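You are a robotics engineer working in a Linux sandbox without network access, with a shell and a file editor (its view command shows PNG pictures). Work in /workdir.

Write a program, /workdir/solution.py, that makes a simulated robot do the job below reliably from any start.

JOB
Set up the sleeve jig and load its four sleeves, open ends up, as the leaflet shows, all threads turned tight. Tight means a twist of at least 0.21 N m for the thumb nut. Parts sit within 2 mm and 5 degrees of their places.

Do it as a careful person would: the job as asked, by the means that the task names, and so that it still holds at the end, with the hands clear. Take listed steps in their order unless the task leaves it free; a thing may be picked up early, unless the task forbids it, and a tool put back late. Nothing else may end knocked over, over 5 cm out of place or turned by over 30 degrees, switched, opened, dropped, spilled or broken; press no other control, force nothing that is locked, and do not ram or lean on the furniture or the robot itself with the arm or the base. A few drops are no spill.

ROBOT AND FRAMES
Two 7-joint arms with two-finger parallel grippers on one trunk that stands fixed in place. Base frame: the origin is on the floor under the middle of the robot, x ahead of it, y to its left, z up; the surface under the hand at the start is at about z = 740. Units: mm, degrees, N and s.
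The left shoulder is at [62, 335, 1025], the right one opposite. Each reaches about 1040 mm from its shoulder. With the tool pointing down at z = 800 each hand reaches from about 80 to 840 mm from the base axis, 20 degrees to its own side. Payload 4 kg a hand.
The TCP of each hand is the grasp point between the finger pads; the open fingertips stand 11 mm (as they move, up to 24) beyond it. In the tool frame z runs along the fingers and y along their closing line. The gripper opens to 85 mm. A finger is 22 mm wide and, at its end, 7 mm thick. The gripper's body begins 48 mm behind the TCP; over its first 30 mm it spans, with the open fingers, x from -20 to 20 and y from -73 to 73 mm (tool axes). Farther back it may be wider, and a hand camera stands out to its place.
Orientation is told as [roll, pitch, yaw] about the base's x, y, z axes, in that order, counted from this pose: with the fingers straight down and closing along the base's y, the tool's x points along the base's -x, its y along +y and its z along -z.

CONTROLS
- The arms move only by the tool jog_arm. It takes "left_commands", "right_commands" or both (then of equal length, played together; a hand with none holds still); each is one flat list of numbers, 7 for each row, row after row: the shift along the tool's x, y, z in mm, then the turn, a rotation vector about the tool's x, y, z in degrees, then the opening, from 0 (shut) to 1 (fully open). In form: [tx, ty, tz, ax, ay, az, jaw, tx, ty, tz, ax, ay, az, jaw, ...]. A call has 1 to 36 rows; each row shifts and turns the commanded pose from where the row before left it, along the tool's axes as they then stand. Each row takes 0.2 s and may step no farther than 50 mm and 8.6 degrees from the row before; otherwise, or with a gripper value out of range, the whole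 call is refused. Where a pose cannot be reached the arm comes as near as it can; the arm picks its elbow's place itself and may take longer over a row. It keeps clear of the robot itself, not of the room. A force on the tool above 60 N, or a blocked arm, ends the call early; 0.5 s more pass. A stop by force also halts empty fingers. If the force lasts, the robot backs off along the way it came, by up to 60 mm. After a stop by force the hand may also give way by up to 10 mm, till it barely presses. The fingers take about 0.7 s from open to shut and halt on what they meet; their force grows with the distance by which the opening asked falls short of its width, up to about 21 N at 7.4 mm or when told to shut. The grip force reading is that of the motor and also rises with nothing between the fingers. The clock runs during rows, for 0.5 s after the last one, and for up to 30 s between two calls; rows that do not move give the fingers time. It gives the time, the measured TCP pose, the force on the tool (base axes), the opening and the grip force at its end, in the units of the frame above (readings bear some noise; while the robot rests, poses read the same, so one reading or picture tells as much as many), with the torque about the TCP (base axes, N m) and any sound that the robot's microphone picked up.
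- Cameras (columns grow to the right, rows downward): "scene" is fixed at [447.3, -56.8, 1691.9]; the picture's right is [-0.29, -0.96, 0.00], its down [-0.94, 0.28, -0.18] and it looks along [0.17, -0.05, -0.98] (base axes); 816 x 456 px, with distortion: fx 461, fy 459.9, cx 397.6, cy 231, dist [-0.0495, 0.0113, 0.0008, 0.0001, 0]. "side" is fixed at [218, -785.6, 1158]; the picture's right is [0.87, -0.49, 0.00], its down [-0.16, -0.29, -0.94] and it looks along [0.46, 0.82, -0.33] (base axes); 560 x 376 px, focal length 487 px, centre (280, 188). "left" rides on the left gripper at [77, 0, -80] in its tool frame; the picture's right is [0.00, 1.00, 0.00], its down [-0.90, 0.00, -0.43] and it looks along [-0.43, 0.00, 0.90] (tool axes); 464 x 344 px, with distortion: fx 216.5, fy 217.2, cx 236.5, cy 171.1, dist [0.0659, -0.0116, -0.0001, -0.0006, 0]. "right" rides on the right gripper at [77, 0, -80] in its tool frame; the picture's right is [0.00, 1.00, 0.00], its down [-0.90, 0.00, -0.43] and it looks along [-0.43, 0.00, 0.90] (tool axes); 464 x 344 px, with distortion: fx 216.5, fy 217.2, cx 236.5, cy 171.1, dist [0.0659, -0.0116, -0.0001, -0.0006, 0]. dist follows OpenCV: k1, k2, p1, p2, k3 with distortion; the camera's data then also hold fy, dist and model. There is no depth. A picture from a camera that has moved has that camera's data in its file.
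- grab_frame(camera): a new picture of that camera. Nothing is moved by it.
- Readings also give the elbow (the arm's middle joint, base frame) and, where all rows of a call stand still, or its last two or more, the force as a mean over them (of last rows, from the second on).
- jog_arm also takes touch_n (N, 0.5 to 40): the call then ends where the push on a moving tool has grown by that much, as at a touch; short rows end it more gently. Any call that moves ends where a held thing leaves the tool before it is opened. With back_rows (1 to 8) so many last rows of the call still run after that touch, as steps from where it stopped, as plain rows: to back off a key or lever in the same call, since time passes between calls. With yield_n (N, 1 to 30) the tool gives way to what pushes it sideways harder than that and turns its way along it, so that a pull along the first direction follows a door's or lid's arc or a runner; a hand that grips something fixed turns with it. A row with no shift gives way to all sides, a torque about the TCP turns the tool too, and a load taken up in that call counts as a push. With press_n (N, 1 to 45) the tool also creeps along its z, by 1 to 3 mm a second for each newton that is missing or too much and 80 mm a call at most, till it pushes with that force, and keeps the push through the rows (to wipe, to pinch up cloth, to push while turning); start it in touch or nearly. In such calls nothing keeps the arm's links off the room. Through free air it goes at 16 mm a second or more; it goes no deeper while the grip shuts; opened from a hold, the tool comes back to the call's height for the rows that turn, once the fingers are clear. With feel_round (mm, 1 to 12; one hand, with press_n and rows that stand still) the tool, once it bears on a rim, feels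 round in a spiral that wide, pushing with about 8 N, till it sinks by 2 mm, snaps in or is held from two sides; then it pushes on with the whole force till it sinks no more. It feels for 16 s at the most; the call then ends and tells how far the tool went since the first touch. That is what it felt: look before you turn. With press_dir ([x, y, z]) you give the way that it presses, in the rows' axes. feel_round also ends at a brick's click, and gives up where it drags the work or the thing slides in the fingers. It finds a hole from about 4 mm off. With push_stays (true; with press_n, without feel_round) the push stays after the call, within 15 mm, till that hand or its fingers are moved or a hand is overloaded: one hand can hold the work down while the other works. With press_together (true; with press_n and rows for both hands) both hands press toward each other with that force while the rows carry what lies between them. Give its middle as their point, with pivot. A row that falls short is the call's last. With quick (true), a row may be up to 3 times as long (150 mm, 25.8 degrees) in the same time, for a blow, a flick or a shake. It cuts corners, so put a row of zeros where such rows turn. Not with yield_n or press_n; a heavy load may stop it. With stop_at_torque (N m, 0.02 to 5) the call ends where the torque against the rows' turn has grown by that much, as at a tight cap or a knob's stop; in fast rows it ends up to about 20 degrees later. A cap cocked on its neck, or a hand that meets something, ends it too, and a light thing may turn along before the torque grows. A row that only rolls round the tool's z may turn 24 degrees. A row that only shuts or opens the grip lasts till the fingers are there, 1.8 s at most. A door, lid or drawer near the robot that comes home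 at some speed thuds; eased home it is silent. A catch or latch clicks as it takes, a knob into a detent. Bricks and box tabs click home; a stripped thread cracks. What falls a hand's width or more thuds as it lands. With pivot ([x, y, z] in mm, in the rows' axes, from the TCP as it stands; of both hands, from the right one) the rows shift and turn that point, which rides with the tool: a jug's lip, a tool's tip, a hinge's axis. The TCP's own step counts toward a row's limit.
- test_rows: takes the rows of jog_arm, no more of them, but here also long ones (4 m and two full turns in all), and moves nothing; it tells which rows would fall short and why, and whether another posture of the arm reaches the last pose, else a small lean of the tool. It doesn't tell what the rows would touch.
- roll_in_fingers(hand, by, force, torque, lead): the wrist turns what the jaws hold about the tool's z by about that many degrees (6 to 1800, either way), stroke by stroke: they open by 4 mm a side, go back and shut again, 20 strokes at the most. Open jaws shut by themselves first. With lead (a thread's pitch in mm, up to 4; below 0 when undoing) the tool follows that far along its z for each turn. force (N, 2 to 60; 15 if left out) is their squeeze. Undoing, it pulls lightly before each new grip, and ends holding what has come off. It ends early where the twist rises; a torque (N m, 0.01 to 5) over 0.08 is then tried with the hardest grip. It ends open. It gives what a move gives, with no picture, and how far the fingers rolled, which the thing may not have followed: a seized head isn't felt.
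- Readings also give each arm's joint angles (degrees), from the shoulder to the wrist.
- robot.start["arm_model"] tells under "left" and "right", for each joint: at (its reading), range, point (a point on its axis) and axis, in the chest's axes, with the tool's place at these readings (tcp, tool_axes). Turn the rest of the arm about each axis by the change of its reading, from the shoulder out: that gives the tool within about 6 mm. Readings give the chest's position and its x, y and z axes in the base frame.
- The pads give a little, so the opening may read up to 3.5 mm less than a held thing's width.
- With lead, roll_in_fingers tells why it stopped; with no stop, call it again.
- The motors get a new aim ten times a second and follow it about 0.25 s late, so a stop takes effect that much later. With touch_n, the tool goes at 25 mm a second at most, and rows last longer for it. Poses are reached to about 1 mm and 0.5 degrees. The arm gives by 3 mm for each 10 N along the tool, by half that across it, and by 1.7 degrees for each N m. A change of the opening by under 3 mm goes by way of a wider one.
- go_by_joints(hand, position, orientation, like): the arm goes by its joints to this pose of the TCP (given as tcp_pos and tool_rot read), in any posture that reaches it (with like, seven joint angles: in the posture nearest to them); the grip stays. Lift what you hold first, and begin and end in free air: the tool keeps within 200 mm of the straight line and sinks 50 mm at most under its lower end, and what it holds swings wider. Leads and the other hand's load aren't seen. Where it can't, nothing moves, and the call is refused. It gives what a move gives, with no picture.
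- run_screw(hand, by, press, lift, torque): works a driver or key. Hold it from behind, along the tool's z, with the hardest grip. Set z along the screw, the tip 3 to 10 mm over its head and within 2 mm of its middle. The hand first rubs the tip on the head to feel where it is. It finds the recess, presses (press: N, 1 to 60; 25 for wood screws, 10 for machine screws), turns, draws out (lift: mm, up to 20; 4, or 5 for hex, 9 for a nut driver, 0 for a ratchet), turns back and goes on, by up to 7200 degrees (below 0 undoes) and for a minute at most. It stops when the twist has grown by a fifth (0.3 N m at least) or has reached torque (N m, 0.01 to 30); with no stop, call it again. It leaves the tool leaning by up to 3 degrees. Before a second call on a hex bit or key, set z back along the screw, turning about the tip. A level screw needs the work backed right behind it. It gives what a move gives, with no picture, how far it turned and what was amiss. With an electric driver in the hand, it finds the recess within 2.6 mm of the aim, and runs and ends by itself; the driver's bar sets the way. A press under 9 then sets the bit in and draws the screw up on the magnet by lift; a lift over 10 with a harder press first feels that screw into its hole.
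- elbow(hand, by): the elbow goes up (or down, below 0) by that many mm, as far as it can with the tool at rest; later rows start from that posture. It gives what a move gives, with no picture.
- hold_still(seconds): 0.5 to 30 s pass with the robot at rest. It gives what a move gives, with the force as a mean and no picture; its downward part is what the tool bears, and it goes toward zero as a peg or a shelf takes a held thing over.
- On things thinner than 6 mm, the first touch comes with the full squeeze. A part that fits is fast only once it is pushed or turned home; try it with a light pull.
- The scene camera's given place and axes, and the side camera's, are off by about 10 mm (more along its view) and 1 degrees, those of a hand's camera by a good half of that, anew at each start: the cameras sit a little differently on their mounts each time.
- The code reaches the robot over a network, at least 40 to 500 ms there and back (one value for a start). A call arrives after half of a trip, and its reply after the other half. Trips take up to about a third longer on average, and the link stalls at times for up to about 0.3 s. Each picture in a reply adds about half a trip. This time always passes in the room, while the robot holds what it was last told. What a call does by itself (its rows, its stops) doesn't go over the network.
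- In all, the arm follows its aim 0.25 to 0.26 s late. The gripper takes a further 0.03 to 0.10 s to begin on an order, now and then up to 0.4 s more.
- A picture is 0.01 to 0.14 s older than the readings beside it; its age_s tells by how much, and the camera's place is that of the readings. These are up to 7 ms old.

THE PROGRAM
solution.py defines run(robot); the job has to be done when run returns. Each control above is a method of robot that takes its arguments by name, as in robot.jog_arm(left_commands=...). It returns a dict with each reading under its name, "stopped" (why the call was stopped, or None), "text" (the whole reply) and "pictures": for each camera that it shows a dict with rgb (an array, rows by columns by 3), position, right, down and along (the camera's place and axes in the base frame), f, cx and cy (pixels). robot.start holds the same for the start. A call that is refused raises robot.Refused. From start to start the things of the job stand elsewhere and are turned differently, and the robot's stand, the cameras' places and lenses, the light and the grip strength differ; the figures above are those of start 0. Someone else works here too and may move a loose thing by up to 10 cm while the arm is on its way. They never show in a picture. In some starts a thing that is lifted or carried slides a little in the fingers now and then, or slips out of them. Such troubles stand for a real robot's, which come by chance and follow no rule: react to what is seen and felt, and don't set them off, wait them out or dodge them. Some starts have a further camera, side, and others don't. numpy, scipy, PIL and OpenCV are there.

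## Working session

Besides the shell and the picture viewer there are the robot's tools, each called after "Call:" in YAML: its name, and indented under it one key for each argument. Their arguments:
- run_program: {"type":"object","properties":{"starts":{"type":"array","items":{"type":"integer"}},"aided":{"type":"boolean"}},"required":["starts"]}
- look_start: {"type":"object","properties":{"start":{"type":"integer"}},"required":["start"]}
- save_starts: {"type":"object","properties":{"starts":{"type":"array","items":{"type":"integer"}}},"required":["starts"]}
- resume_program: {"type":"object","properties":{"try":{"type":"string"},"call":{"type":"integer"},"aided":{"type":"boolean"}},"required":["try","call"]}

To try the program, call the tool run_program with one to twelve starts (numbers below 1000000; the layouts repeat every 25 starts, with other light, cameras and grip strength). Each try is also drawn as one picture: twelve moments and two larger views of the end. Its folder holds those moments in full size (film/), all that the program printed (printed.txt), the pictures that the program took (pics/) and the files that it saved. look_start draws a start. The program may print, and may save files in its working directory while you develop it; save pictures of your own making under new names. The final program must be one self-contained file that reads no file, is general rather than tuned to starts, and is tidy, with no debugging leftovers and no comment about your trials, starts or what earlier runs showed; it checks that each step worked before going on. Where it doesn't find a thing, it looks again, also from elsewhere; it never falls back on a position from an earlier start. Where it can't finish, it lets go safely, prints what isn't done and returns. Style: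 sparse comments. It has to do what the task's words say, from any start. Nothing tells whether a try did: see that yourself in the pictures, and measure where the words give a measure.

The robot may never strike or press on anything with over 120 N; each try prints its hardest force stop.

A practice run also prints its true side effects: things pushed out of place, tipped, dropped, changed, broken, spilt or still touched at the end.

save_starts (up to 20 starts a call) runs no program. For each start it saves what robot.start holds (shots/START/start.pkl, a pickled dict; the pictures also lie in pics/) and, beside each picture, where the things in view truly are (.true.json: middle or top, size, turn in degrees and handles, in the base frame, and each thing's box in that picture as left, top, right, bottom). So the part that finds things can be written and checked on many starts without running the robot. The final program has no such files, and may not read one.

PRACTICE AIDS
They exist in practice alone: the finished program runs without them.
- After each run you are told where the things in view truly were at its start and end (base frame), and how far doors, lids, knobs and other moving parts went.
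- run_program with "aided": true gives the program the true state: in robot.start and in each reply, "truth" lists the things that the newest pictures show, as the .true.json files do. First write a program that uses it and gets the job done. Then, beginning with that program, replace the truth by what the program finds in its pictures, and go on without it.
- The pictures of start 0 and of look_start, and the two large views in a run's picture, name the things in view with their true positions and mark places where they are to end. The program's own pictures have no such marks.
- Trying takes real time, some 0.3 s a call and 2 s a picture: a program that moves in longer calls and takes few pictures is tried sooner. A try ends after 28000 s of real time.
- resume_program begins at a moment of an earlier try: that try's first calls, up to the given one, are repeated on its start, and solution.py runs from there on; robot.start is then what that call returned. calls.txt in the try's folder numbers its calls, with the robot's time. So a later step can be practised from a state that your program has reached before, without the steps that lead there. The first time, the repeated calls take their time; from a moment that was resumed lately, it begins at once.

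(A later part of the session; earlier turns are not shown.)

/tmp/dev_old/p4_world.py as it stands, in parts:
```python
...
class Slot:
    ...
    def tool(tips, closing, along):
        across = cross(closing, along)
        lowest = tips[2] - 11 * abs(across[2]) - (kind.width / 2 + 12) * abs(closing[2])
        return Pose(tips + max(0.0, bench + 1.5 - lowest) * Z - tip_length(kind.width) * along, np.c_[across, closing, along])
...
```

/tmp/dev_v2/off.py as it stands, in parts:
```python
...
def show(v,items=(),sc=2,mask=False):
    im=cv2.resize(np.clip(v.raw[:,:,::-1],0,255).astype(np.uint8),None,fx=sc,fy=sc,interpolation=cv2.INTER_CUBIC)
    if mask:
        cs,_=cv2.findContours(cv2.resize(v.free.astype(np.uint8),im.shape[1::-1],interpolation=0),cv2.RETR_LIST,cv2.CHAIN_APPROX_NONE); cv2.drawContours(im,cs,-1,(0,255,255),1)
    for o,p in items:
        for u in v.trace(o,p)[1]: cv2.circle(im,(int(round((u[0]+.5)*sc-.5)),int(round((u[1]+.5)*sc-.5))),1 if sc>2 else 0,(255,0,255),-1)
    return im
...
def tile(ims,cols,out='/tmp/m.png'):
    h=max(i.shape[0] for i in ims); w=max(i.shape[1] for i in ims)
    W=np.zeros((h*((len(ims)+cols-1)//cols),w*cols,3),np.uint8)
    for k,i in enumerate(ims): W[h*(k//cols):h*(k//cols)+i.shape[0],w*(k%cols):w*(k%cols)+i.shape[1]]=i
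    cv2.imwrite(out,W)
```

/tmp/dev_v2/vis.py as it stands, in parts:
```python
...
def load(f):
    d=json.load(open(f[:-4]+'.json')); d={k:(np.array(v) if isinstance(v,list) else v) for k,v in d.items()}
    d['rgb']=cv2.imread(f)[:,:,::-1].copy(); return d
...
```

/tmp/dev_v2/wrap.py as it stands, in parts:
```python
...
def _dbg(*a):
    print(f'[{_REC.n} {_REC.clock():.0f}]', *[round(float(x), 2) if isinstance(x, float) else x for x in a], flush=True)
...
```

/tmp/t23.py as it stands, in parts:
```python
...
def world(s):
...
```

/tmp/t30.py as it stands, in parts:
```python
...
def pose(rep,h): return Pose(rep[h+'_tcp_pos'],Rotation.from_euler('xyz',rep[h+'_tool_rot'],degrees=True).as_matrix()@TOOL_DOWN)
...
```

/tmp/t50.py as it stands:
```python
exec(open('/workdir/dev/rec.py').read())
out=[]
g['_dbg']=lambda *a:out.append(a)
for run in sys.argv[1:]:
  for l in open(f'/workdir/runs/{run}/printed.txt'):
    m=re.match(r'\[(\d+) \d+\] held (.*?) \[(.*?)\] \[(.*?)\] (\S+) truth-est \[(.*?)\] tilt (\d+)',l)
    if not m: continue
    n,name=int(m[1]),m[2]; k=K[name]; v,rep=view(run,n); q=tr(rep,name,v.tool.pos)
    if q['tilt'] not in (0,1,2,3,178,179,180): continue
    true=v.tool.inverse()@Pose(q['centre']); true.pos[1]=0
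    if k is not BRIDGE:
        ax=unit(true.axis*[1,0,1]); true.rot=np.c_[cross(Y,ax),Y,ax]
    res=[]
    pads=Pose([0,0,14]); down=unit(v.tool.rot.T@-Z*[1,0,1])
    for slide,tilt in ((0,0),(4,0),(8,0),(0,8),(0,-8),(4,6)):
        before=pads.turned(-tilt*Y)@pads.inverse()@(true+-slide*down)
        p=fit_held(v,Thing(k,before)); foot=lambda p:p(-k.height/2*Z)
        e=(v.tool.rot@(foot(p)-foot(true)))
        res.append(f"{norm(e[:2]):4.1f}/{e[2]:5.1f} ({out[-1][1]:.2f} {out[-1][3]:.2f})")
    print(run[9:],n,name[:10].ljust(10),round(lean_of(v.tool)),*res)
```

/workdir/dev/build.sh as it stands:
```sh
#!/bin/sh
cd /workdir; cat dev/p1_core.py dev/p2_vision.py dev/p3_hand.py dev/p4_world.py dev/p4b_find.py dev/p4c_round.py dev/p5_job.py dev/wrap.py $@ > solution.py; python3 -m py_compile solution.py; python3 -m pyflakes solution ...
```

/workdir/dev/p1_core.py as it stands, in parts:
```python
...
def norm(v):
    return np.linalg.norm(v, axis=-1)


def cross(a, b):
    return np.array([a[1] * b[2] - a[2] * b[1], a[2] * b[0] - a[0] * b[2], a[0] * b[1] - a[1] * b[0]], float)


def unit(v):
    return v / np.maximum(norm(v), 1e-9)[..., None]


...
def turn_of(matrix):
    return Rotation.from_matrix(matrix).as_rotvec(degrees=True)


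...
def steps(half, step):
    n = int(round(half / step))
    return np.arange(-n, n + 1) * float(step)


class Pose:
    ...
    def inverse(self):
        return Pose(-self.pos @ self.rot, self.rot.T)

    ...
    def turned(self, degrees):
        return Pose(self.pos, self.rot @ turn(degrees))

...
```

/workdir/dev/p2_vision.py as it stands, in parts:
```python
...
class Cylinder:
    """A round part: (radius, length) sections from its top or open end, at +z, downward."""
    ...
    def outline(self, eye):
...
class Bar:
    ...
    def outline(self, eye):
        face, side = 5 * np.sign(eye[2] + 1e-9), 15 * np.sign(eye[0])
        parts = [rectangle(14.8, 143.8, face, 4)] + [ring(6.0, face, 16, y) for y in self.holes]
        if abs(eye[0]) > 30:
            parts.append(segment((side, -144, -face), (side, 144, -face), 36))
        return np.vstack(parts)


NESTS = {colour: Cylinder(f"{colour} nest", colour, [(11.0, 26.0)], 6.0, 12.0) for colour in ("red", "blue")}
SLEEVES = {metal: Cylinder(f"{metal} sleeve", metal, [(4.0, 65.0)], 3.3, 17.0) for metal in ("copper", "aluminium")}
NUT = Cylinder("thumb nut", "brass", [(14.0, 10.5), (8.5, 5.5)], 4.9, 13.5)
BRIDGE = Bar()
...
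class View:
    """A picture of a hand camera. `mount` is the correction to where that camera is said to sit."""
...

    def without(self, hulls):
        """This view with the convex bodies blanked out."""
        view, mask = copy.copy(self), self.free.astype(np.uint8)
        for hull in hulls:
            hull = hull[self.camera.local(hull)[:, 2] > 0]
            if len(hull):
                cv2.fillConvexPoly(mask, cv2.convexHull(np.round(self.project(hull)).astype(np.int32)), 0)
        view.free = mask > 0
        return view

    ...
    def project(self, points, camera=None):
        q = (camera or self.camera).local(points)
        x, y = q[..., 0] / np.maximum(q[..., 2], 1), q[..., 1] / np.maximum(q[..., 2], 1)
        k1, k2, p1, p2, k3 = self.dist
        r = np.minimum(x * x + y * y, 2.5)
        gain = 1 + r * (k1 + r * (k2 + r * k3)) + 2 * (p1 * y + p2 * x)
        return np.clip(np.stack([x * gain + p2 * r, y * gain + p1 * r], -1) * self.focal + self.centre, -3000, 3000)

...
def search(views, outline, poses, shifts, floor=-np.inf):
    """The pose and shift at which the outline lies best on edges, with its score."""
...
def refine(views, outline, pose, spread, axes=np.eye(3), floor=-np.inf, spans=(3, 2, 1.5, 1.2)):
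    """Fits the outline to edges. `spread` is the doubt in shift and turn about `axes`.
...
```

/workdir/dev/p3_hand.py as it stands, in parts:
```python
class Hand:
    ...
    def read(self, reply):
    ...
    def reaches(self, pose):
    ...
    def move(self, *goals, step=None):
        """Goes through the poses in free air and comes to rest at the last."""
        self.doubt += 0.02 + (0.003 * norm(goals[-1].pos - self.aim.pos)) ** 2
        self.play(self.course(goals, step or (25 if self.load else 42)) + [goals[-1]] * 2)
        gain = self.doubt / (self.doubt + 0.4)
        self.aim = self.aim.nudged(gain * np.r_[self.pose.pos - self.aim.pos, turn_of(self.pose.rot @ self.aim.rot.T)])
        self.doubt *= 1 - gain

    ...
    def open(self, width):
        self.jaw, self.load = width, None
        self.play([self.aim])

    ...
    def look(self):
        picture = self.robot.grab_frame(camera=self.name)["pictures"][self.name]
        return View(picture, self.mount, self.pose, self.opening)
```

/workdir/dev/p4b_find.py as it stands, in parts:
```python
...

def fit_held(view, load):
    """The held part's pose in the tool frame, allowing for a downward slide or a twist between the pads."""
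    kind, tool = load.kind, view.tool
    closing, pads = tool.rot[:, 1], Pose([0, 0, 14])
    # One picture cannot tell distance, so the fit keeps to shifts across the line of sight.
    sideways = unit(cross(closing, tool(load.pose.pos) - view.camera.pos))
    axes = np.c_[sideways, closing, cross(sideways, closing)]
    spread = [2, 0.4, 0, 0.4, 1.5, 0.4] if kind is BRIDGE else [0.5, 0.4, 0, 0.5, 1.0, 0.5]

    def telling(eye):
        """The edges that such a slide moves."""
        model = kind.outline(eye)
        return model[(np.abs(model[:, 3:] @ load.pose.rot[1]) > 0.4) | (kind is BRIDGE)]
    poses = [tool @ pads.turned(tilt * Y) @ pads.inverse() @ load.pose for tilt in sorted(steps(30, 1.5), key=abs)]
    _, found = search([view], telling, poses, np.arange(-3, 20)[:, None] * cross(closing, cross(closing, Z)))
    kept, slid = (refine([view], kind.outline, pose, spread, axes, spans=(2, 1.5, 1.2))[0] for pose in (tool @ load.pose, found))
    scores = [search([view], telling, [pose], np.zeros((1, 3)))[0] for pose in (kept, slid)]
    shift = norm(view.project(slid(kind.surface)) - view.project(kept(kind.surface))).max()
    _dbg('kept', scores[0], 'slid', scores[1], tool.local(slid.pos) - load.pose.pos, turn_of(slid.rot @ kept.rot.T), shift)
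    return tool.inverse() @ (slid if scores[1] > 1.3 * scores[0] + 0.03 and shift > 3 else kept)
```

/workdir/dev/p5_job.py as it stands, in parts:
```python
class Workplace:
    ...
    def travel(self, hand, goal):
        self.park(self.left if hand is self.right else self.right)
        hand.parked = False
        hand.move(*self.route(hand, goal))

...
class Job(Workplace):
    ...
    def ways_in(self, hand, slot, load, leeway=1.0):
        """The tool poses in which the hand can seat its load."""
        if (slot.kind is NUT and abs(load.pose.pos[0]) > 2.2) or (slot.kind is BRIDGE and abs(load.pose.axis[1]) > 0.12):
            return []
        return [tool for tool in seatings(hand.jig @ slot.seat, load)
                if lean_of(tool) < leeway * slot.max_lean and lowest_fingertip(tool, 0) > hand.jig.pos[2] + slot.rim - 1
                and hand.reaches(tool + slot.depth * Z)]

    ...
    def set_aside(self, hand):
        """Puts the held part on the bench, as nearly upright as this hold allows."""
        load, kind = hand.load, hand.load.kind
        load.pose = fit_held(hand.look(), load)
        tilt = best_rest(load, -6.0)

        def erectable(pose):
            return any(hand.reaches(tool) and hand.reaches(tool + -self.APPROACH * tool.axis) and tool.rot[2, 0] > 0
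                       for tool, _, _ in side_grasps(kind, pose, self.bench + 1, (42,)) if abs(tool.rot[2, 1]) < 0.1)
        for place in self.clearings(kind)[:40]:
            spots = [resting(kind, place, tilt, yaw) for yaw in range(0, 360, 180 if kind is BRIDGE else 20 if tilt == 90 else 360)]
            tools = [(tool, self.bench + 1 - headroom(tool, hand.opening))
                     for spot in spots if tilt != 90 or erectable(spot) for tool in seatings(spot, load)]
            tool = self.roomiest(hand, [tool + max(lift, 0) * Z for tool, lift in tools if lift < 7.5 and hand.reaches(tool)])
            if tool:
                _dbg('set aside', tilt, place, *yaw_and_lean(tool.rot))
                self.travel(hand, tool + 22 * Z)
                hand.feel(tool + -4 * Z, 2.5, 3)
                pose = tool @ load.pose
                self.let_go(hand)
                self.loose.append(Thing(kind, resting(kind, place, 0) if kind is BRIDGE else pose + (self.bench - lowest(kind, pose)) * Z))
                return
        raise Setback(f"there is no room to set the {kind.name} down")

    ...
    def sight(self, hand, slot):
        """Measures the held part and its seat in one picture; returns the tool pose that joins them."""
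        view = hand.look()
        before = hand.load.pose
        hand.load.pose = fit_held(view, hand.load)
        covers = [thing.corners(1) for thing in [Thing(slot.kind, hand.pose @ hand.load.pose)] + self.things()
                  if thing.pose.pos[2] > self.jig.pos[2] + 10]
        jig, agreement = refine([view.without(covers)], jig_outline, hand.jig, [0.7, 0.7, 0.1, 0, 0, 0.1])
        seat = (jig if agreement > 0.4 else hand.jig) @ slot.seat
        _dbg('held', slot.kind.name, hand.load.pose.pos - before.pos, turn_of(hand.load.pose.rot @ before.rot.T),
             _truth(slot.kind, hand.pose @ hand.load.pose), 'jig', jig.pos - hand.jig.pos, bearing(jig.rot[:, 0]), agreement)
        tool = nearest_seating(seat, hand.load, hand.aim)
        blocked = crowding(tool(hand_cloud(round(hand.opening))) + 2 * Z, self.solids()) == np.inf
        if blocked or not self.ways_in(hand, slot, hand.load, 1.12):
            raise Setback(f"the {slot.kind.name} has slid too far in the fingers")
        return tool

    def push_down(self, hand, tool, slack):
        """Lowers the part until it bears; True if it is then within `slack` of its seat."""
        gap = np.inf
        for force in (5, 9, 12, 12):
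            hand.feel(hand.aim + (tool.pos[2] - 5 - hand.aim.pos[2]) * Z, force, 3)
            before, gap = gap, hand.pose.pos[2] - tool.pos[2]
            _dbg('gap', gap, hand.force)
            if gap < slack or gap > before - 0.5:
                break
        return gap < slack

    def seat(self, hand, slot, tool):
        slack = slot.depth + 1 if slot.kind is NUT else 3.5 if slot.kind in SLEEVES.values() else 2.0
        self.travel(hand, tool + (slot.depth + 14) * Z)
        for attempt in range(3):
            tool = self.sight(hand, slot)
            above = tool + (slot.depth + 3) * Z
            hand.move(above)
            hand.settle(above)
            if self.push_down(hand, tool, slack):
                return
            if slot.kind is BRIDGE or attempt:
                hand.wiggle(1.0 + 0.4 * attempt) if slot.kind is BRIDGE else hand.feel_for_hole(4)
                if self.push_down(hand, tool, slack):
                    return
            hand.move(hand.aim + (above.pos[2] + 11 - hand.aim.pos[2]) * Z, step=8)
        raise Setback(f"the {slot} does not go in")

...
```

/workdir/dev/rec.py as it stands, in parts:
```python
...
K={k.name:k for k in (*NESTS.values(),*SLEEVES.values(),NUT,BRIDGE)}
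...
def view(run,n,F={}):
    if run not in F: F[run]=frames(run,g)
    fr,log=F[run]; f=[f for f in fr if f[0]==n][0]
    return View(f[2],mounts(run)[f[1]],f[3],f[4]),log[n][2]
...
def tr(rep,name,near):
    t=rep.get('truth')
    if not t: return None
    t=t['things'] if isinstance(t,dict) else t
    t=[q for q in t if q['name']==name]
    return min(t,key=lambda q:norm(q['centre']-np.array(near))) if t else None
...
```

```bash
cd /workdir && ls runs && grep -h "held .*sleeve" runs/01[012]*/printed.txt | cut -c1-200
```

```text
003_start8
004_start0
005_start0
006_start0
007_start1
007_start10
007_start14
007_start8
008_start0
008_start1
009_start22
009_start4
010_start5
010_start8
011_start16
011_start33
012_start41
012_start58
[288 731] held aluminium sleeve [-0.1  0.5 -0. ] [-0.1 -0.1 -0. ] 0.44 truth-est [ 0.4 -0.1  0.4] tilt 0 yaw 96.0 jig [0.1 0.4 0. ] -0.13 0.96
[348 869] held copper sleeve [-0.4 -0.2 -0.3] [0.2 0.1 0. ] 0.43 truth-est [-0.4 -0.7  0.1] tilt 0 yaw 120.0 jig [ 0.4  0.2 -0. ] -0.15 0.91
[238 578] held aluminium sleeve [-0.5 -0.2 -0.3] [ 0.   0.4 -0. ] 0.55 truth-est [-0.2  0.6  0.2] tilt 0 yaw 120.0 jig [-0.3  0.3  0. ] -0.11 0.89
[262 626] held copper sleeve [-0. -0. -0.] [ 0.1 -0.7  0. ] 0.84 truth-est [-0.4 -0.6 -0.2] tilt 0 yaw 105.0 jig [ 0.3  0.3 -0. ] -0.11 0.99
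[310 740] held aluminium sleeve [-3.2  0.   1.6] [ 0. -2.  0.] 0.71 truth-est [1.5 0.9 3.1] tilt 1 yaw 65.0 jig [ 0.6 -0.2  0. ] -0.1 0.99
[392 922] held aluminium sleeve [-0.3 -0.4  1.8] [ 0.1 -4.  -0.1] 0.77 truth-est [-0.8  0.8  0.5] tilt 180 yaw -137.0 jig [ 0.2 -0.1  0. ] -0.1 0.61
[411 956] held copper sleeve [-3.4 -0.4 13.9] [ 0.3 -8.8  0. ] 0.85 truth-est [-1.7  3.4 14.1] tilt 0 yaw 105.0 jig [ 0.5 -0.   0. ] -0.11 0.95
[416 965] held copper sleeve [-0.1 -0.2 -0. ] [0.1 0.1 0. ] 0.81 truth-est [ 0.   2.  14.9] tilt 9 yaw 105.0 jig [ 0.4  0.1 -0. ] -0.09 0.94
```

```bash
cd /workdir && grep -H "held .*sleeve" runs/01[012]*/printed.txt | cut -c1-60; sed -n '/\[404 /,$p;/\[411 /,$p' runs/012_start58/printed.txt | cut -c1-220 | head -40; cat > /tmp/t51.py <<'E'
exec(open('/workdir/dev/rec.py').read())
ims=[]
for run in sys.argv[1:]:
  for l in open(f'/workdir/runs/{run}/printed.txt'):
    m=re.match(r'\[(\d+) \d+\] held (.*?sleeve) \[(.*?)\] \[(.*?)\] (\S+) truth-est \[(.*?)\] tilt (\d+)',l)
    if not m: continue
    n,name=int(m[1]),m[2]; k=K[name]; v,rep=view(run,n); q=tr(rep,name,v.tool.pos)
    true=v.tool.inverse()@Pose(q['centre'])
    print(run,n,name,q['tilt'],true.pos,true.axis,v.opening)
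    p=v.tool@true
    u=v.project(p.pos).astype(int); sc=6
    for items in ([],[(k.outline,p)]):
        im=show(v,items,sc)
        ims.append(im[max(u[1]-50,0)*sc:(u[1]+70)*sc,(u[0]-18)*sc:(u[0]+18)*sc])
tile(ims,8)
E
python3 /tmp/t51.py 011_start16 011_start33 012_start41 012_start58
```

```text
runs/012_start41/printed.txt:[288 731] held aluminium sleeve
runs/012_start41/printed.txt:[348 869] held copper sleeve [-
runs/012_start58/printed.txt:[238 578] held aluminium sleeve
runs/012_start58/printed.txt:[262 626] held copper sleeve [-
runs/012_start58/printed.txt:[310 740] held aluminium sleeve
runs/012_start58/printed.txt:[392 922] held aluminium sleeve
runs/012_start58/printed.txt:[411 956] held copper sleeve [-
runs/012_start58/printed.txt:[416 965] held copper sleeve [-
[411 956] kept 0.48 slid 0.85 [-3.4 -0.4 13.9]
[411 956] held copper sleeve [-3.4 -0.4 13.9] [ 0.3 -8.8  0. ] 0.85 truth-est [-1.7  3.4 14.1] tilt 0 yaw 105.0 jig [ 0.5 -0.   0. ] -0.11 0.95
[413 961] gap 23.65 [-0.3  0.   0.4]
[414 962] gap 23.65 [-0.1 -0.6  0.7]
[416 965] kept 0.81 slid 0.81 [ 2.7 -0.1  0.1]
[416 965] held copper sleeve [-0.1 -0.2 -0. ] [0.1 0.1 0. ] 0.81 truth-est [ 0.   2.  14.9] tilt 9 yaw 105.0 jig [ 0.4  0.1 -0. ] -0.09 0.94
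[418 969] gap 23.38 [ 0.   0.2 -1.3]
[419 971] gap 23.28 [ 0.2 -1.   1.5]
[421 980] gap -3.72 [-0.6 -0.1  3.1]
[424 983] seated? copper sleeve 74 mm right of the middle [0.  0.1 1.6] 0.43 0.78 truth-est [ 0.3  0.5 -1.7] tilt 0 yaw 106.0
Not done: thumb nut 128 mm right of the middle
real time 1238 cpu 142
012_start41 288 aluminium sleeve 0 [ 0.53  0.15 39.7 ] [ 0. -0. -1.] 7.6
012_start41 348 copper sleeve 0 [ 0.36  0.39 39.4 ] [ 0. -0. -1.] 7.4
012_start58 238 aluminium sleeve 0 [ 0.35  0.06 38.1 ] [ 0. -0. -1.] 7.2
012_start58 262 copper sleeve 0 [ 0.76  0.37 39.2 ] [ 0. -0. -1.] 7.3
012_start58 310 aluminium sleeve 1 [-9.02  0.86 40.05] [ 0.74  0.   -0.67] 7.0
012_start58 392 aluminium sleeve 180 [ 9.32 -0.08 37.77] [-0.74 -0.   -0.67] 7.3
012_start58 411 copper sleeve 0 [ 0.82 -0.18 38.6 ] [-0.  0. -1.] 7.1
012_start58 416 copper sleeve 9 [ 0.97  0.42 38.19] [ 0.15  0.   -0.99] 7.1
```

View /tmp/m.png

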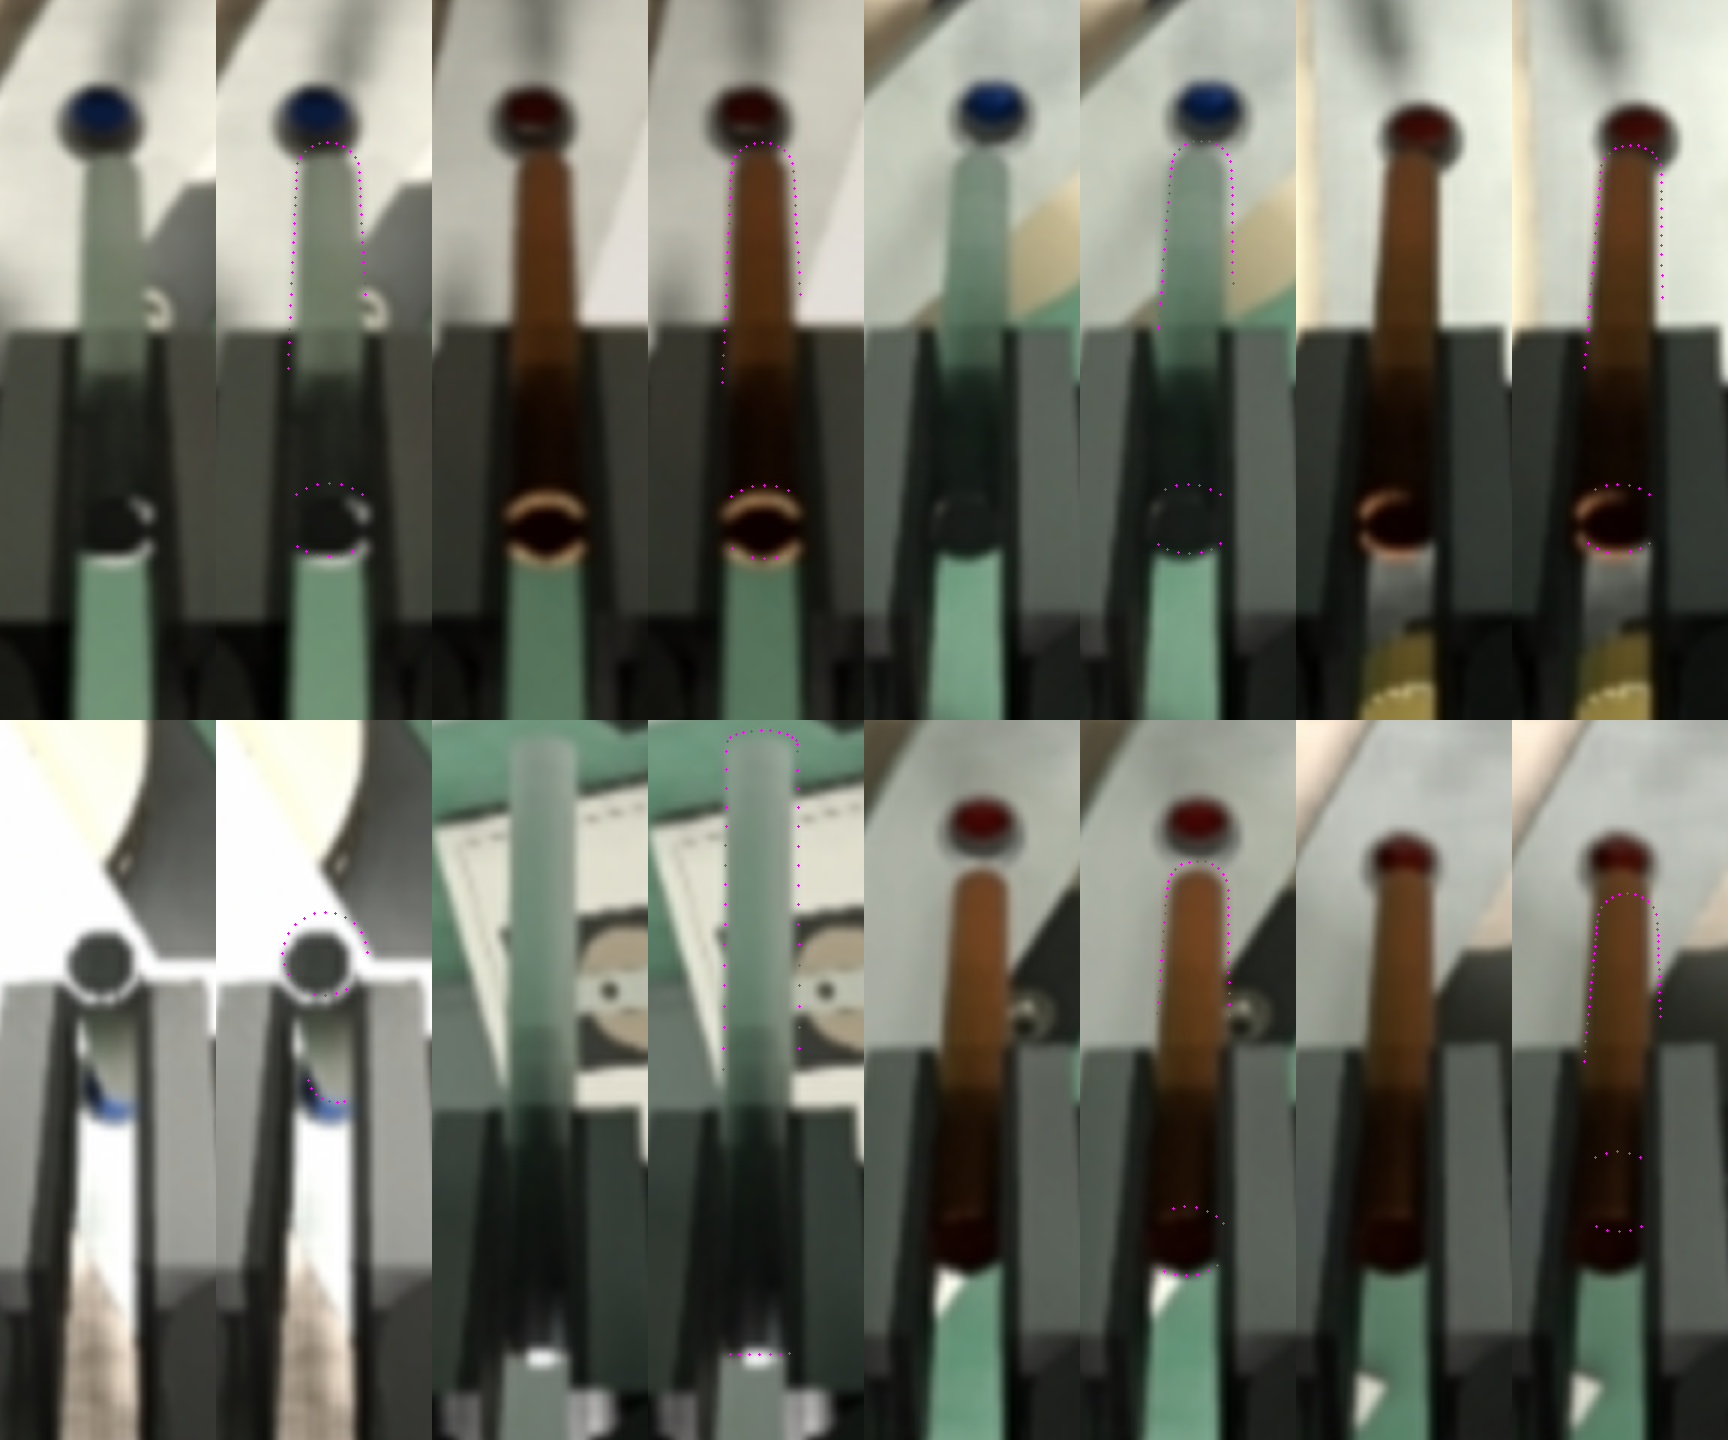

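```bash
cd /workdir && python3 - <<'E'
import json,glob
f=sorted(glob.glob('shots/0/pics/*scene*.true.json')+glob.glob('shots/0/*scene*.true.json'))[0]
t=json.load(open(f)); t=t['things'] if isinstance(t,dict) else t
for q in t: print({k:v for k,v in q.items() if k!='box'})
E
cat /tmp/t46.py
```

```text
{'name': 'blue nest', 'centre': [694.0, -110.0, 753.0], 'size': [22.0, 22.0, 26.0], 'yaw': -33.0, 'tilt': 0, 'foot_top_z': [740.0, 766.0]}
{'name': 'aluminium sleeve', 'centre': [593.0, -415.0, 778.0], 'size': [8.0, 8.0, 65.0], 'yaw': 90.0, 'tilt': 0, 'foot_top_z': [746.0, 811.0]}
{'name': 'red nest', 'centre': [731.0, 43.0, 753.0], 'size': [22.0, 22.0, 26.0], 'yaw': -24.0, 'tilt': 0, 'foot_top_z': [740.0, 766.0]}
{'name': 'copper sleeve', 'centre': [593.0, -375.0, 778.0], 'size': [8.0, 8.0, 65.0], 'yaw': 90.0, 'tilt': 0, 'foot_top_z': [746.0, 811.0]}
{'name': 'blue nest', 'centre': [783.0, -158.0, 753.0], 'size': [22.0, 22.0, 26.0], 'yaw': 166.0, 'tilt': 0, 'foot_top_z': [740.0, 766.0]}
{'name': 'aluminium sleeve', 'centre': [637.0, -375.0, 778.0], 'size': [8.0, 8.0, 65.0], 'yaw': 90.0, 'tilt': 0, 'foot_top_z': [746.0, 811.0]}
{'name': 'red nest', 'centre': [583.0, 19.0, 753.0], 'size': [22.0, 22.0, 26.0], 'yaw': 153.0, 'tilt': 0, 'foot_top_z': [740.0, 766.0]}
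{'name': 'copper sleeve', 'centre': [637.0, -415.0, 778.0], 'size': [8.0, 8.0, 65.0], 'yaw': 90.0, 'tilt': 0, 'foot_top_z': [746.0, 811.0]}
{'name': 'guide bridge', 'centre': [740.0, -170.0, 759.0], 'size': [288.0, 30.0, 10.0], 'yaw': -90.0, 'tilt': 0, 'foot_top_z': [754.0, 764.0]}
{'name': 'thumb nut', 'centre': [600.0, 114.0, 748.0], 'size': [28.0, 28.0, 16.0], 'yaw': 58.0, 'tilt': 0, 'foot_top_z': [740.0, 756.0]}
{'name': 'thumb nut', 'centre': [413.0, -124.0, 748.0], 'size': [28.0, 28.0, 16.0], 'yaw': 79.0, 'tilt': 0, 'foot_top_z': [740.0, 756.0]}
exec(open('/workdir/dev/rec.py').read())
for run in sys.argv[1:]:
  for l in open(f'/workdir/runs/{run}/printed.txt'):
    m=re.match(r'\[(\d+) \d+\] inspected (.*?) \[(.*?)\] \[(.*?)\] \[.*?\] (\S+) truth-est \[(.*?)\] tilt (\d+)',l)
    if not m: continue
    n,name=int(m[1]),m[2]; place,old,d=[np.array(m[i].split(),float) for i in (3,4,6)]; true=old+d; k=K[name]
    jig,holder,S=scene(run,name); views,rep=last_views(run,n)
    if norm(views[0].camera.pos-place)>300 or norm(place-true)>120: continue
    t=time.time()
    views=[v.past(S,place) for v in views]
    conf=[s.corners(2) for s in S[3:] if s.top>765 or s is S[4]] if k.colour=='aluminium' else []
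    score,pose=fit_round(views,k,place,S,conf)
    print(run[4:],n,name,'dist',round(norm(place-true)),'old',m[5],'new',round(score,2),'err',pose.pos-true,'tilt',round(angle(pose.axis,Z)),m[7],'ends',np.round([openness(views,k,e) for e in (pose,pose.turned(180*X))],1),round(time.time()-t,1))
```

```bash
cd /workdir && cat > /tmp/t52.py <<'E'
exec(open('/workdir/dev/rec.py').read())
# apparent half width and end of sleeves with known pose
for run in sys.argv[1:]:
  for l in open(f'/workdir/runs/{run}/printed.txt'):
    m=re.match(r'\[(\d+) \d+\] (held|seated\?) (.*?sleeve) .*tilt (\d+)',l)
    if not m or m[4] not in ('0','180'): continue
    n,name=int(m[1]),m[3]; k=K[name]
    try: v,rep=view(run,n)
    except IndexError: continue
    q=tr(rep,name,v.tool.pos)
    p=Pose(q['centre']); floor=-1e9 if m[2]=='held' else 821
    res=[]
    for r in (3.0,3.2,3.4,3.6,3.8,4.0,4.2):
        c=Cylinder('x','copper',[(r,65.0)],r-0.7,17)
        sides=lambda eye:(lambda o:o[abs(o[:,5])>0.9])(c.outline(eye))
        across=unit(cross(Z,p.pos-v.camera.pos))
        res.append(search([v],sides,[p],steps(1.6,0.1)[:,None]*across,floor)[0])
    print(run[4:],n,m[2],name[:6],np.round(res,2))
E
python3 /tmp/t52.py 012_start41 012_start58; grep -h "shut\|jog_" runs/012_start58/calls.log | awk '{print}' | grep -o " o [0-9.]*" | sort | uniq -c | sort -k1 -n -r | head -30
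```

```text
start41 288 held alumin [0.45 0.5  0.59 0.58 0.55 0.57 0.56]
start41 293 seated? alumin [0.28 0.33 0.33 0.32 0.33 0.32 0.31]
start41 348 held copper [0.75 0.74 0.78 0.83 0.82 0.78 0.73]
start41 353 seated? copper [0.49 0.51 0.52 0.52 0.52 0.52 0.5 ]
start41 357 seated? copper [0.61 0.62 0.62 0.61 0.58 0.55 0.48]
start58 238 held alumin [0.54 0.58 0.59 0.6  0.63 0.64 0.59]
start58 247 seated? alumin [0.28 0.29 0.3  0.3  0.3  0.3  0.3 ]
start58 251 seated? alumin [0.35 0.42 0.43 0.44 0.43 0.42 0.42]
start58 262 held copper [0.77 0.85 0.85 0.81 0.81 0.81 0.77]
start58 268 seated? copper [0.57 0.57 0.57 0.56 0.55 0.54 0.52]
start58 392 held alumin [0.47 0.55 0.54 0.54 0.58 0.55 0.5 ]
start58 401 seated? alumin [0.26 0.32 0.32 0.3  0.28 0.25 0.22]
start58 411 held copper [0.75 0.76 0.79 0.76 0.73 0.66 0.61]
start58 424 seated? copper [0.45 0.45 0.45 0.45 0.44 0.43 0.44]
     39  o 85.0
     21  o 85.3
     15  o 7.3
     15  o 21.8
     12  o 85.4
     12  o 7.1
     11  o 25.7
     10  o 39.9
      9  o 85.1
      9  o 84.8
      9  o 7.2
      8  o 27.9
      8  o 21.5
      6  o 64.8
      6  o 47.6
      6  o 26.6
      6  o 15.9
      5  o 45.8
      5  o 40.5
      5  o 30.7
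      5  o 30.6
      5  o 26.0
      5  o 25.9
      5  o 22.0
      4  o 85.2
      4  o 7.0
      4  o 48.2
      4  o 28.1
      4  o 26.1
      3  o 46.5
```

```bash
cd /workdir && cp -r dev /tmp/dev_v3 && python3 - <<'E'
import re
p='dev/p2_vision.py'; s=open(p).read()
s=s.replace('[(4.0, 65.0)], 3.3, 17.0)','[(3.7, 64.6)], 3.1, 17.0)'); open(p,'w').write(s)
p='dev/p4b_find.py'; s=open(p).read()
s=s.replace('scores = [search([view], telling, [pose], np.zeros((1, 3)))[0] for pose in (kept, slid)]','scores = [search([view], telling, [pose], steps(1.2, 0.4)[:, None] * sideways)[0] for pose in (kept, slid)]'); open(p,'w').write(s)
E
grep -n "32.5" dev/p*.py; python3 /tmp/t50.py 012_start41 012_start58
```

```text
dev/p5_job.py:146:            pose = self.holder @ Pose(hole + (HOLE_FLOOR + 32.5) * Z)
41 105 blue nest  0  0.2/  0.2 (0.82 0.81)  0.5/  1.0 (0.56 0.81)  0.5/  1.1 (0.22 0.81)  3.2/  0.2 (0.69 0.81)  0.7/  1.0 (0.53 0.82)  1.7/  3.8 (0.69 0.81)
41 123 red nest   0  0.3/  0.3 (0.77 0.75)  0.4/  3.8 (0.67 0.74)  0.4/  2.0 (0.26 0.75)  3.4/  0.1 (0.63 0.76)  3.3/  0.5 (0.57 0.76)  2.0/  3.8 (0.66 0.74)
41 150 blue nest  36  0.1/ -0.1 (0.73 0.72)  2.4/  0.5 (0.43 0.73)  2.0/  0.5 (0.22 0.74)  3.6/  0.6 (0.73 0.71)  3.8/ -0.3 (0.55 0.73)  2.4/  0.5 (0.23 0.73)
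41 164 red nest   0  0.1/  0.0 (0.53 0.53)  0.1/  0.0 (0.33 0.53)  0.1/  0.0 (0.10 0.52)  3.1/  0.1 (0.44 0.53)  0.4/  0.0 (0.32 0.54)  0.1/  0.0 (0.27 0.53)
41 198 guide brid 0  0.8/  0.5 (0.76 0.75)  0.3/  3.8 (0.63 0.75)  0.4/  1.1 (0.24 0.75)  0.8/  0.5 (0.43 0.75)  0.8/  0.5 (0.25 0.76)  0.4/  1.1 (0.43 0.75)
41 231 thumb nut  1  0.3/  0.0 (0.46 0.56)  0.7/ -0.1 (0.30 0.52)  0.5/ -1.1 (0.23 0.52)  0.9/ -0.1 (0.33 0.53)  1.9/ -0.1 (0.48 0.55)  0.7/ -0.1 (0.31 0.52)
41 275 thumb nut  0  0.3/  0.3 (0.64 0.62)  0.1/  3.9 (0.49 0.62)  0.3/  0.1 (0.23 0.66)  1.7/ -0.1 (0.52 0.64)  1.6/  0.4 (0.56 0.64)  0.8/  3.8 (0.47 0.62)
41 288 aluminium  0  7.4/ -0.3 (0.24 0.42)  8.4/ -0.2 (0.09 0.42)  7.7/ -1.2 (0.10 0.41)  8.5/ -0.1 (0.17 0.43)  8.0/  0.6 (0.42 0.44)  8.4/ -0.2 (0.16 0.42)
41 348 copper sle 0  7.5/ -0.4 (0.33 0.55)  7.0/ -1.3 (0.30 0.56)  7.5/ -2.2 (0.06 0.58)  8.2/ -0.2 (0.30 0.56)  8.1/  0.4 (0.61 0.56)  7.0/ -1.3 (0.27 0.56)
58 33 blue nest  10  0.4/  0.2 (0.54 0.63)  1.2/  0.9 (0.32 0.61)  1.1/  1.0 (0.13 0.61)  3.5/ -0.0 (0.47 0.60)  1.2/  0.9 (0.31 0.62)  1.2/  0.9 (0.36 0.61)
58 49 red nest   10  0.4/  0.1 (0.55 0.59)  1.8/  0.2 (0.30 0.57)  1.2/  0.3 (0.11 0.57)  3.6/  0.4 (0.47 0.59)  1.3/  0.1 (0.31 0.57)  1.8/  0.2 (0.31 0.57)
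58 68 blue nest  0  0.4/  0.2 (0.59 0.56)  0.1/  3.9 (0.46 0.56)  0.2/  1.1 (0.21 0.56)  3.3/  0.0 (0.51 0.54)  0.2/  1.0 (0.40 0.57)  2.0/  3.9 (0.48 0.56)
58 83 red nest   0  0.3/  0.2 (0.56 0.53)  0.2/  3.8 (0.49 0.53)  0.8/  1.8 (0.21 0.55)  3.6/  0.3 (0.46 0.51)  0.8/  1.8 (0.29 0.53)  2.1/  4.0 (0.50 0.53)
58 115 guide brid 0  0.0/ -0.0 (0.75 0.75)  0.0/  0.0 (0.50 0.75)  0.0/  0.0 (0.24 0.74)  0.0/  0.1 (0.43 0.75)  0.0/  0.0 (0.32 0.75)  0.0/  0.0 (0.38 0.74)
58 142 thumb nut  0  0.1/ -0.1 (0.70 0.70)  0.1/ -0.1 (0.32 0.70)  0.1/ -0.1 (0.29 0.70)  1.6/  0.2 (0.62 0.69)  1.7/ -0.0 (0.55 0.69)  0.6/  3.8 (0.52 0.70)
58 238 aluminium  0  8.9/  0.8 (0.21 0.32)  9.3/  0.1 (0.09 0.31)  8.8/ -0.2 (0.14 0.32)  9.6/  1.0 (0.19 0.32)  7.8/  0.7 (0.33 0.32)  9.3/  0.1 (0.14 0.31)
58 262 copper sle 0  5.8/ -0.5 (0.28 0.48)  5.6/ -0.6 (0.18 0.47)  5.2/ -1.5 (0.17 0.47)  5.6/ -0.5 (0.26 0.49)  7.8/  0.6 (0.37 0.48)  5.6/ -0.6 (0.15 0.47)
58 310 aluminium  48  0.1/  0.0 (0.43 0.52)  2.6/ -7.6 (0.30 0.53)  2.5/ -8.6 (0.17 0.53)  8.0/ -1.4 (0.39 0.53)  7.8/  2.4 (0.48 0.53)  2.6/ -7.6 (0.15 0.53)
58 392 aluminium  48  0.4/  0.1 (0.18 0.24)  4.2/-14.0 (-0.02 0.20)  7.6/-12.4 (-0.09 0.20) 21.4/ -2.2 (-0.00 0.23)  7.8/ -1.2 (0.21 0.30)  4.2/-14.0 (0.00 0.20)
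58 411 copper sle 0  0.7/  0.3 (0.39 0.45)  9.5/ -0.9 (0.20 0.44)  9.1/ -1.2 (0.19 0.45)  9.8/  0.0 (0.14 0.45)  7.9/  0.5 (0.42 0.45)  9.5/ -0.9 (0.11 0.44)
```

```bash
cd /workdir && python3 - <<'E'
p='dev/p4b_find.py'; s=open(p).read()
s=s[:s.index('def fit_held')]+'''def fit_held(views, load):
    """The held part's pose in the tool frame, allowing for a downward slide or a twist between the pads."""
    kind, pads, down = load.kind, Pose([0, 0, 14]), unit(-Z @ views[0].tool.rot * [1, 0, 1])
    views = [view.on_tool() for view in views]
    # The camera cannot tell the part's distance, so the fit keeps to shifts across the line of sight.
    sideways = unit(cross(Y, load.pose.pos - views[0].camera.pos))
    axes = np.c_[sideways, Y, cross(sideways, Y)]
    spread = [2, 0.4, 0, 0.4, 1.5, 0.4] if kind is BRIDGE else [0.5, 0.4, 0, 0.5, 1.0, 0.5]

    def telling(eye):
        """The edges that such a slide moves."""
        model = kind.outline(eye)
        return model[(np.abs(model[:, 3:] @ load.pose.rot[1]) > 0.4) | (kind is BRIDGE)]
    poses = [pads.turned(tilt * Y) @ pads.inverse() @ load.pose for tilt in sorted(steps(30, 1.5), key=abs)]
    _, found = search(views, telling, poses, np.arange(-3, 20)[:, None] * down)
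    kept, slid = (refine(views, kind.outline, pose, spread, axes, spans=(2, 1.5, 1.2))[0] for pose in (load.pose, found))
    scores = [search(views, telling, [pose], steps(1.2, 0.4)[:, None] * sideways)[0] for pose in (kept, slid)]
    shift = norm(views[0].project(slid(kind.surface)) - views[0].project(kept(kind.surface))).max()
    _dbg('kept', scores[0], 'slid', scores[1], slid.pos - load.pose.pos, turn_of(slid.rot @ kept.rot.T), shift)
    return slid if scores[1] > 1.3 * scores[0] + 0.05 and shift > 3 else kept
'''
open(p,'w').write(s)
p='dev/p2_vision.py'; s=open(p).read()
s=s.replace('''    def without(self, hulls):''','''    def on_tool(self):
        """This view with the tool's frame for the world."""
        view = copy.copy(self)
        view.camera = self.tool.inverse() @ self.camera
        return view

    def without(self, hulls):''')
open(p,'w').write(s)
p='dev/p3_hand.py'; s=open(p).read()
s=s.replace('''        return View(picture, self.mount, self.pose, self.opening)
''','''        return View(picture, self.mount, self.pose, self.opening)

    def measure_load(self, rise):
        """Looks at the load before and after a move, so that no edge behind it misleads. Returns the second view."""
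        first = self.look()
        self.move(self.aim + rise * Z)
        views = [first, self.look()]
        self.load.pose = fit_held(views, self.load)
        return views[1]
''')
open(p,'w').write(s)
p='dev/p5_job.py'; s=open(p).read()
s=s.replace('''        load, kind = hand.load, hand.load.kind
        load.pose = fit_held(hand.look(), load)
''','''        load, kind = hand.load, hand.load.kind
        hand.measure_load(15)
''')
s=s.replace('''        """Measures the held part and its seat in one picture; returns the tool pose that joins them."""
        view = hand.look()
        before = hand.load.pose
        hand.load.pose = fit_held(view, hand.load)
''','''        """Measures the held part and its seat on the way down; returns the tool pose that joins them."""
        before = hand.load.pose
        view = hand.measure_load(-20)
''')
s=s.replace('''        """Lowers the part until it bears; True if it is then within `slack` of its seat."""''','''        """Lowers the part until it bears; True if it has then gone most of the way in."""''')
s=s.replace('''    def push_down(self, hand, tool, slack):''','''    def push_down(self, hand, slot, tool):''')
s=s.replace('''        gap = np.inf
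        for force in (5, 9, 12, 12):''','''        gap, slack = np.inf, slot.depth + 1 if slot.kind is NUT else 2.0
        for force in (5, 9, 12, 12):''')
s=s.replace('''        return gap < slack

    def seat(self, hand, slot, tool):
        slack = slot.depth + 1 if slot.kind is NUT else 3.5 if slot.kind in SLEEVES.values() else 2.0
        self.travel(hand, tool + (slot.depth + 14) * Z)''','''        return gap < max(slack, slot.depth / 3)

    def seat(self, hand, slot, tool):
        self.travel(hand, tool + (slot.depth + 34) * Z)''')
s=s.replace('self.push_down(hand, tool, slack)','self.push_down(hand, slot, tool)')
s=s.replace('(above.pos[2] + 11 - hand.aim.pos[2])','(above.pos[2] + 31 - hand.aim.pos[2])')
s=s.replace("and hand.reaches(tool + slot.depth * Z)]","and hand.reaches(tool + slot.depth * Z) and hand.reaches(tool + (slot.depth + 34) * Z)]")
open(p,'w').write(s)
E
sh dev/build.sh; cat /tmp/t23.py
```

```text
"""offline planning on true layouts"""
import sys,json; sys.path.insert(0,'/workdir/dev')
from off import *
g=code('p1_core.py','p2_vision.py','p3_hand.py','p4_world.py','p4b_find.py','p4c_round.py','p5_job.py'); globals().update({k:v for k,v in g.items() if k[0]!='_'})
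g['_dbg']=lambda *a: LOG.append(a); g['_truth']=lambda *a:''; LOG=[]
K={k.name:k for k in (*NESTS.values(),*SLEEVES.values(),NUT,BRIDGE)}
class R: pass
def world(s):
    r=R(); r.start=pickle.load(open(f'/workdir/shots/{s}/start.pkl','rb'))
    job=Job(r); T={}
    for f in glob.glob(f'/workdir/shots/{s}/pics/*.true.json'):
        t=json.load(open(f)); t=t['things'] if isinstance(t,dict) else t
        for q in t: T[q['name'],tuple(q['centre'])]=q
    T=list(T.values())
    sl=np.mean([q['centre'] for q in T if 'sleeve' in q['name']],0)
    job.jig=Pose([sl[0]-10,sl[1]+225,785])
    lf=min([q for q in T if q['name']=='leaflet' and abs(q['centre'][1]-job.jig.pos[1])<200] or [dict(centre=job.jig([308,0,0]),yaw=-90)],key=lambda q:abs(q['centre'][1]-job.jig.pos[1]))
    job.lay_out(job.jig@Pose(HOLDER),Pose([lf['centre'][0]-97,lf['centre'][1],740],turn((lf['yaw']+90)*Z)))
    for h in job.hands: h.jig=job.jig
    job.right.parked=True
    for q in T:
        if q['name'] in K:
            k=K[q['name']]; p=Pose(q['centre'])
            if k is BRIDGE:
                p=p.turned((q['yaw']+90)*Z)
                if q['tilt']>20: p=p.turned(-q['tilt']*Y)
            job.loose.append(Thing(k,p))
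    return job
if __name__=='__main__':
  for s in map(int,sys.argv[1:]):
    job=world(s); print('start',s,job.jig.pos)
    for slot in job.slots:
        t=time.time()
        try:
            hand,thing,tool,span,op=job.plan_grip(slot); c=LOG[-1][-3]
        except Setback as e: print('   ',slot,e,[job.jig.local(t.pose.pos) for t in job.loose if t.kind is slot.kind]); continue
        hand.load=held(thing,tool,span); hand.aim=tool; hand.opening=span; job.loose.remove(thing)
        for h in job.hands: h.parked=h is not hand
        w=job.roomiest(hand,job.ways_in(hand,slot,hand.load))
        if w is None or time.time()-t>2: print('   ',slot,hand.name,job.jig.local(thing.pose.pos),'lean',round(lean_of(tool)),'op',op,'cost',round(c),'direct',w is not None,round(time.time()-t,1))
        if w is not None: hand.aim=w
        slot.thing=Thing(slot.kind,job.jig@slot.seat); hand.load=None
```

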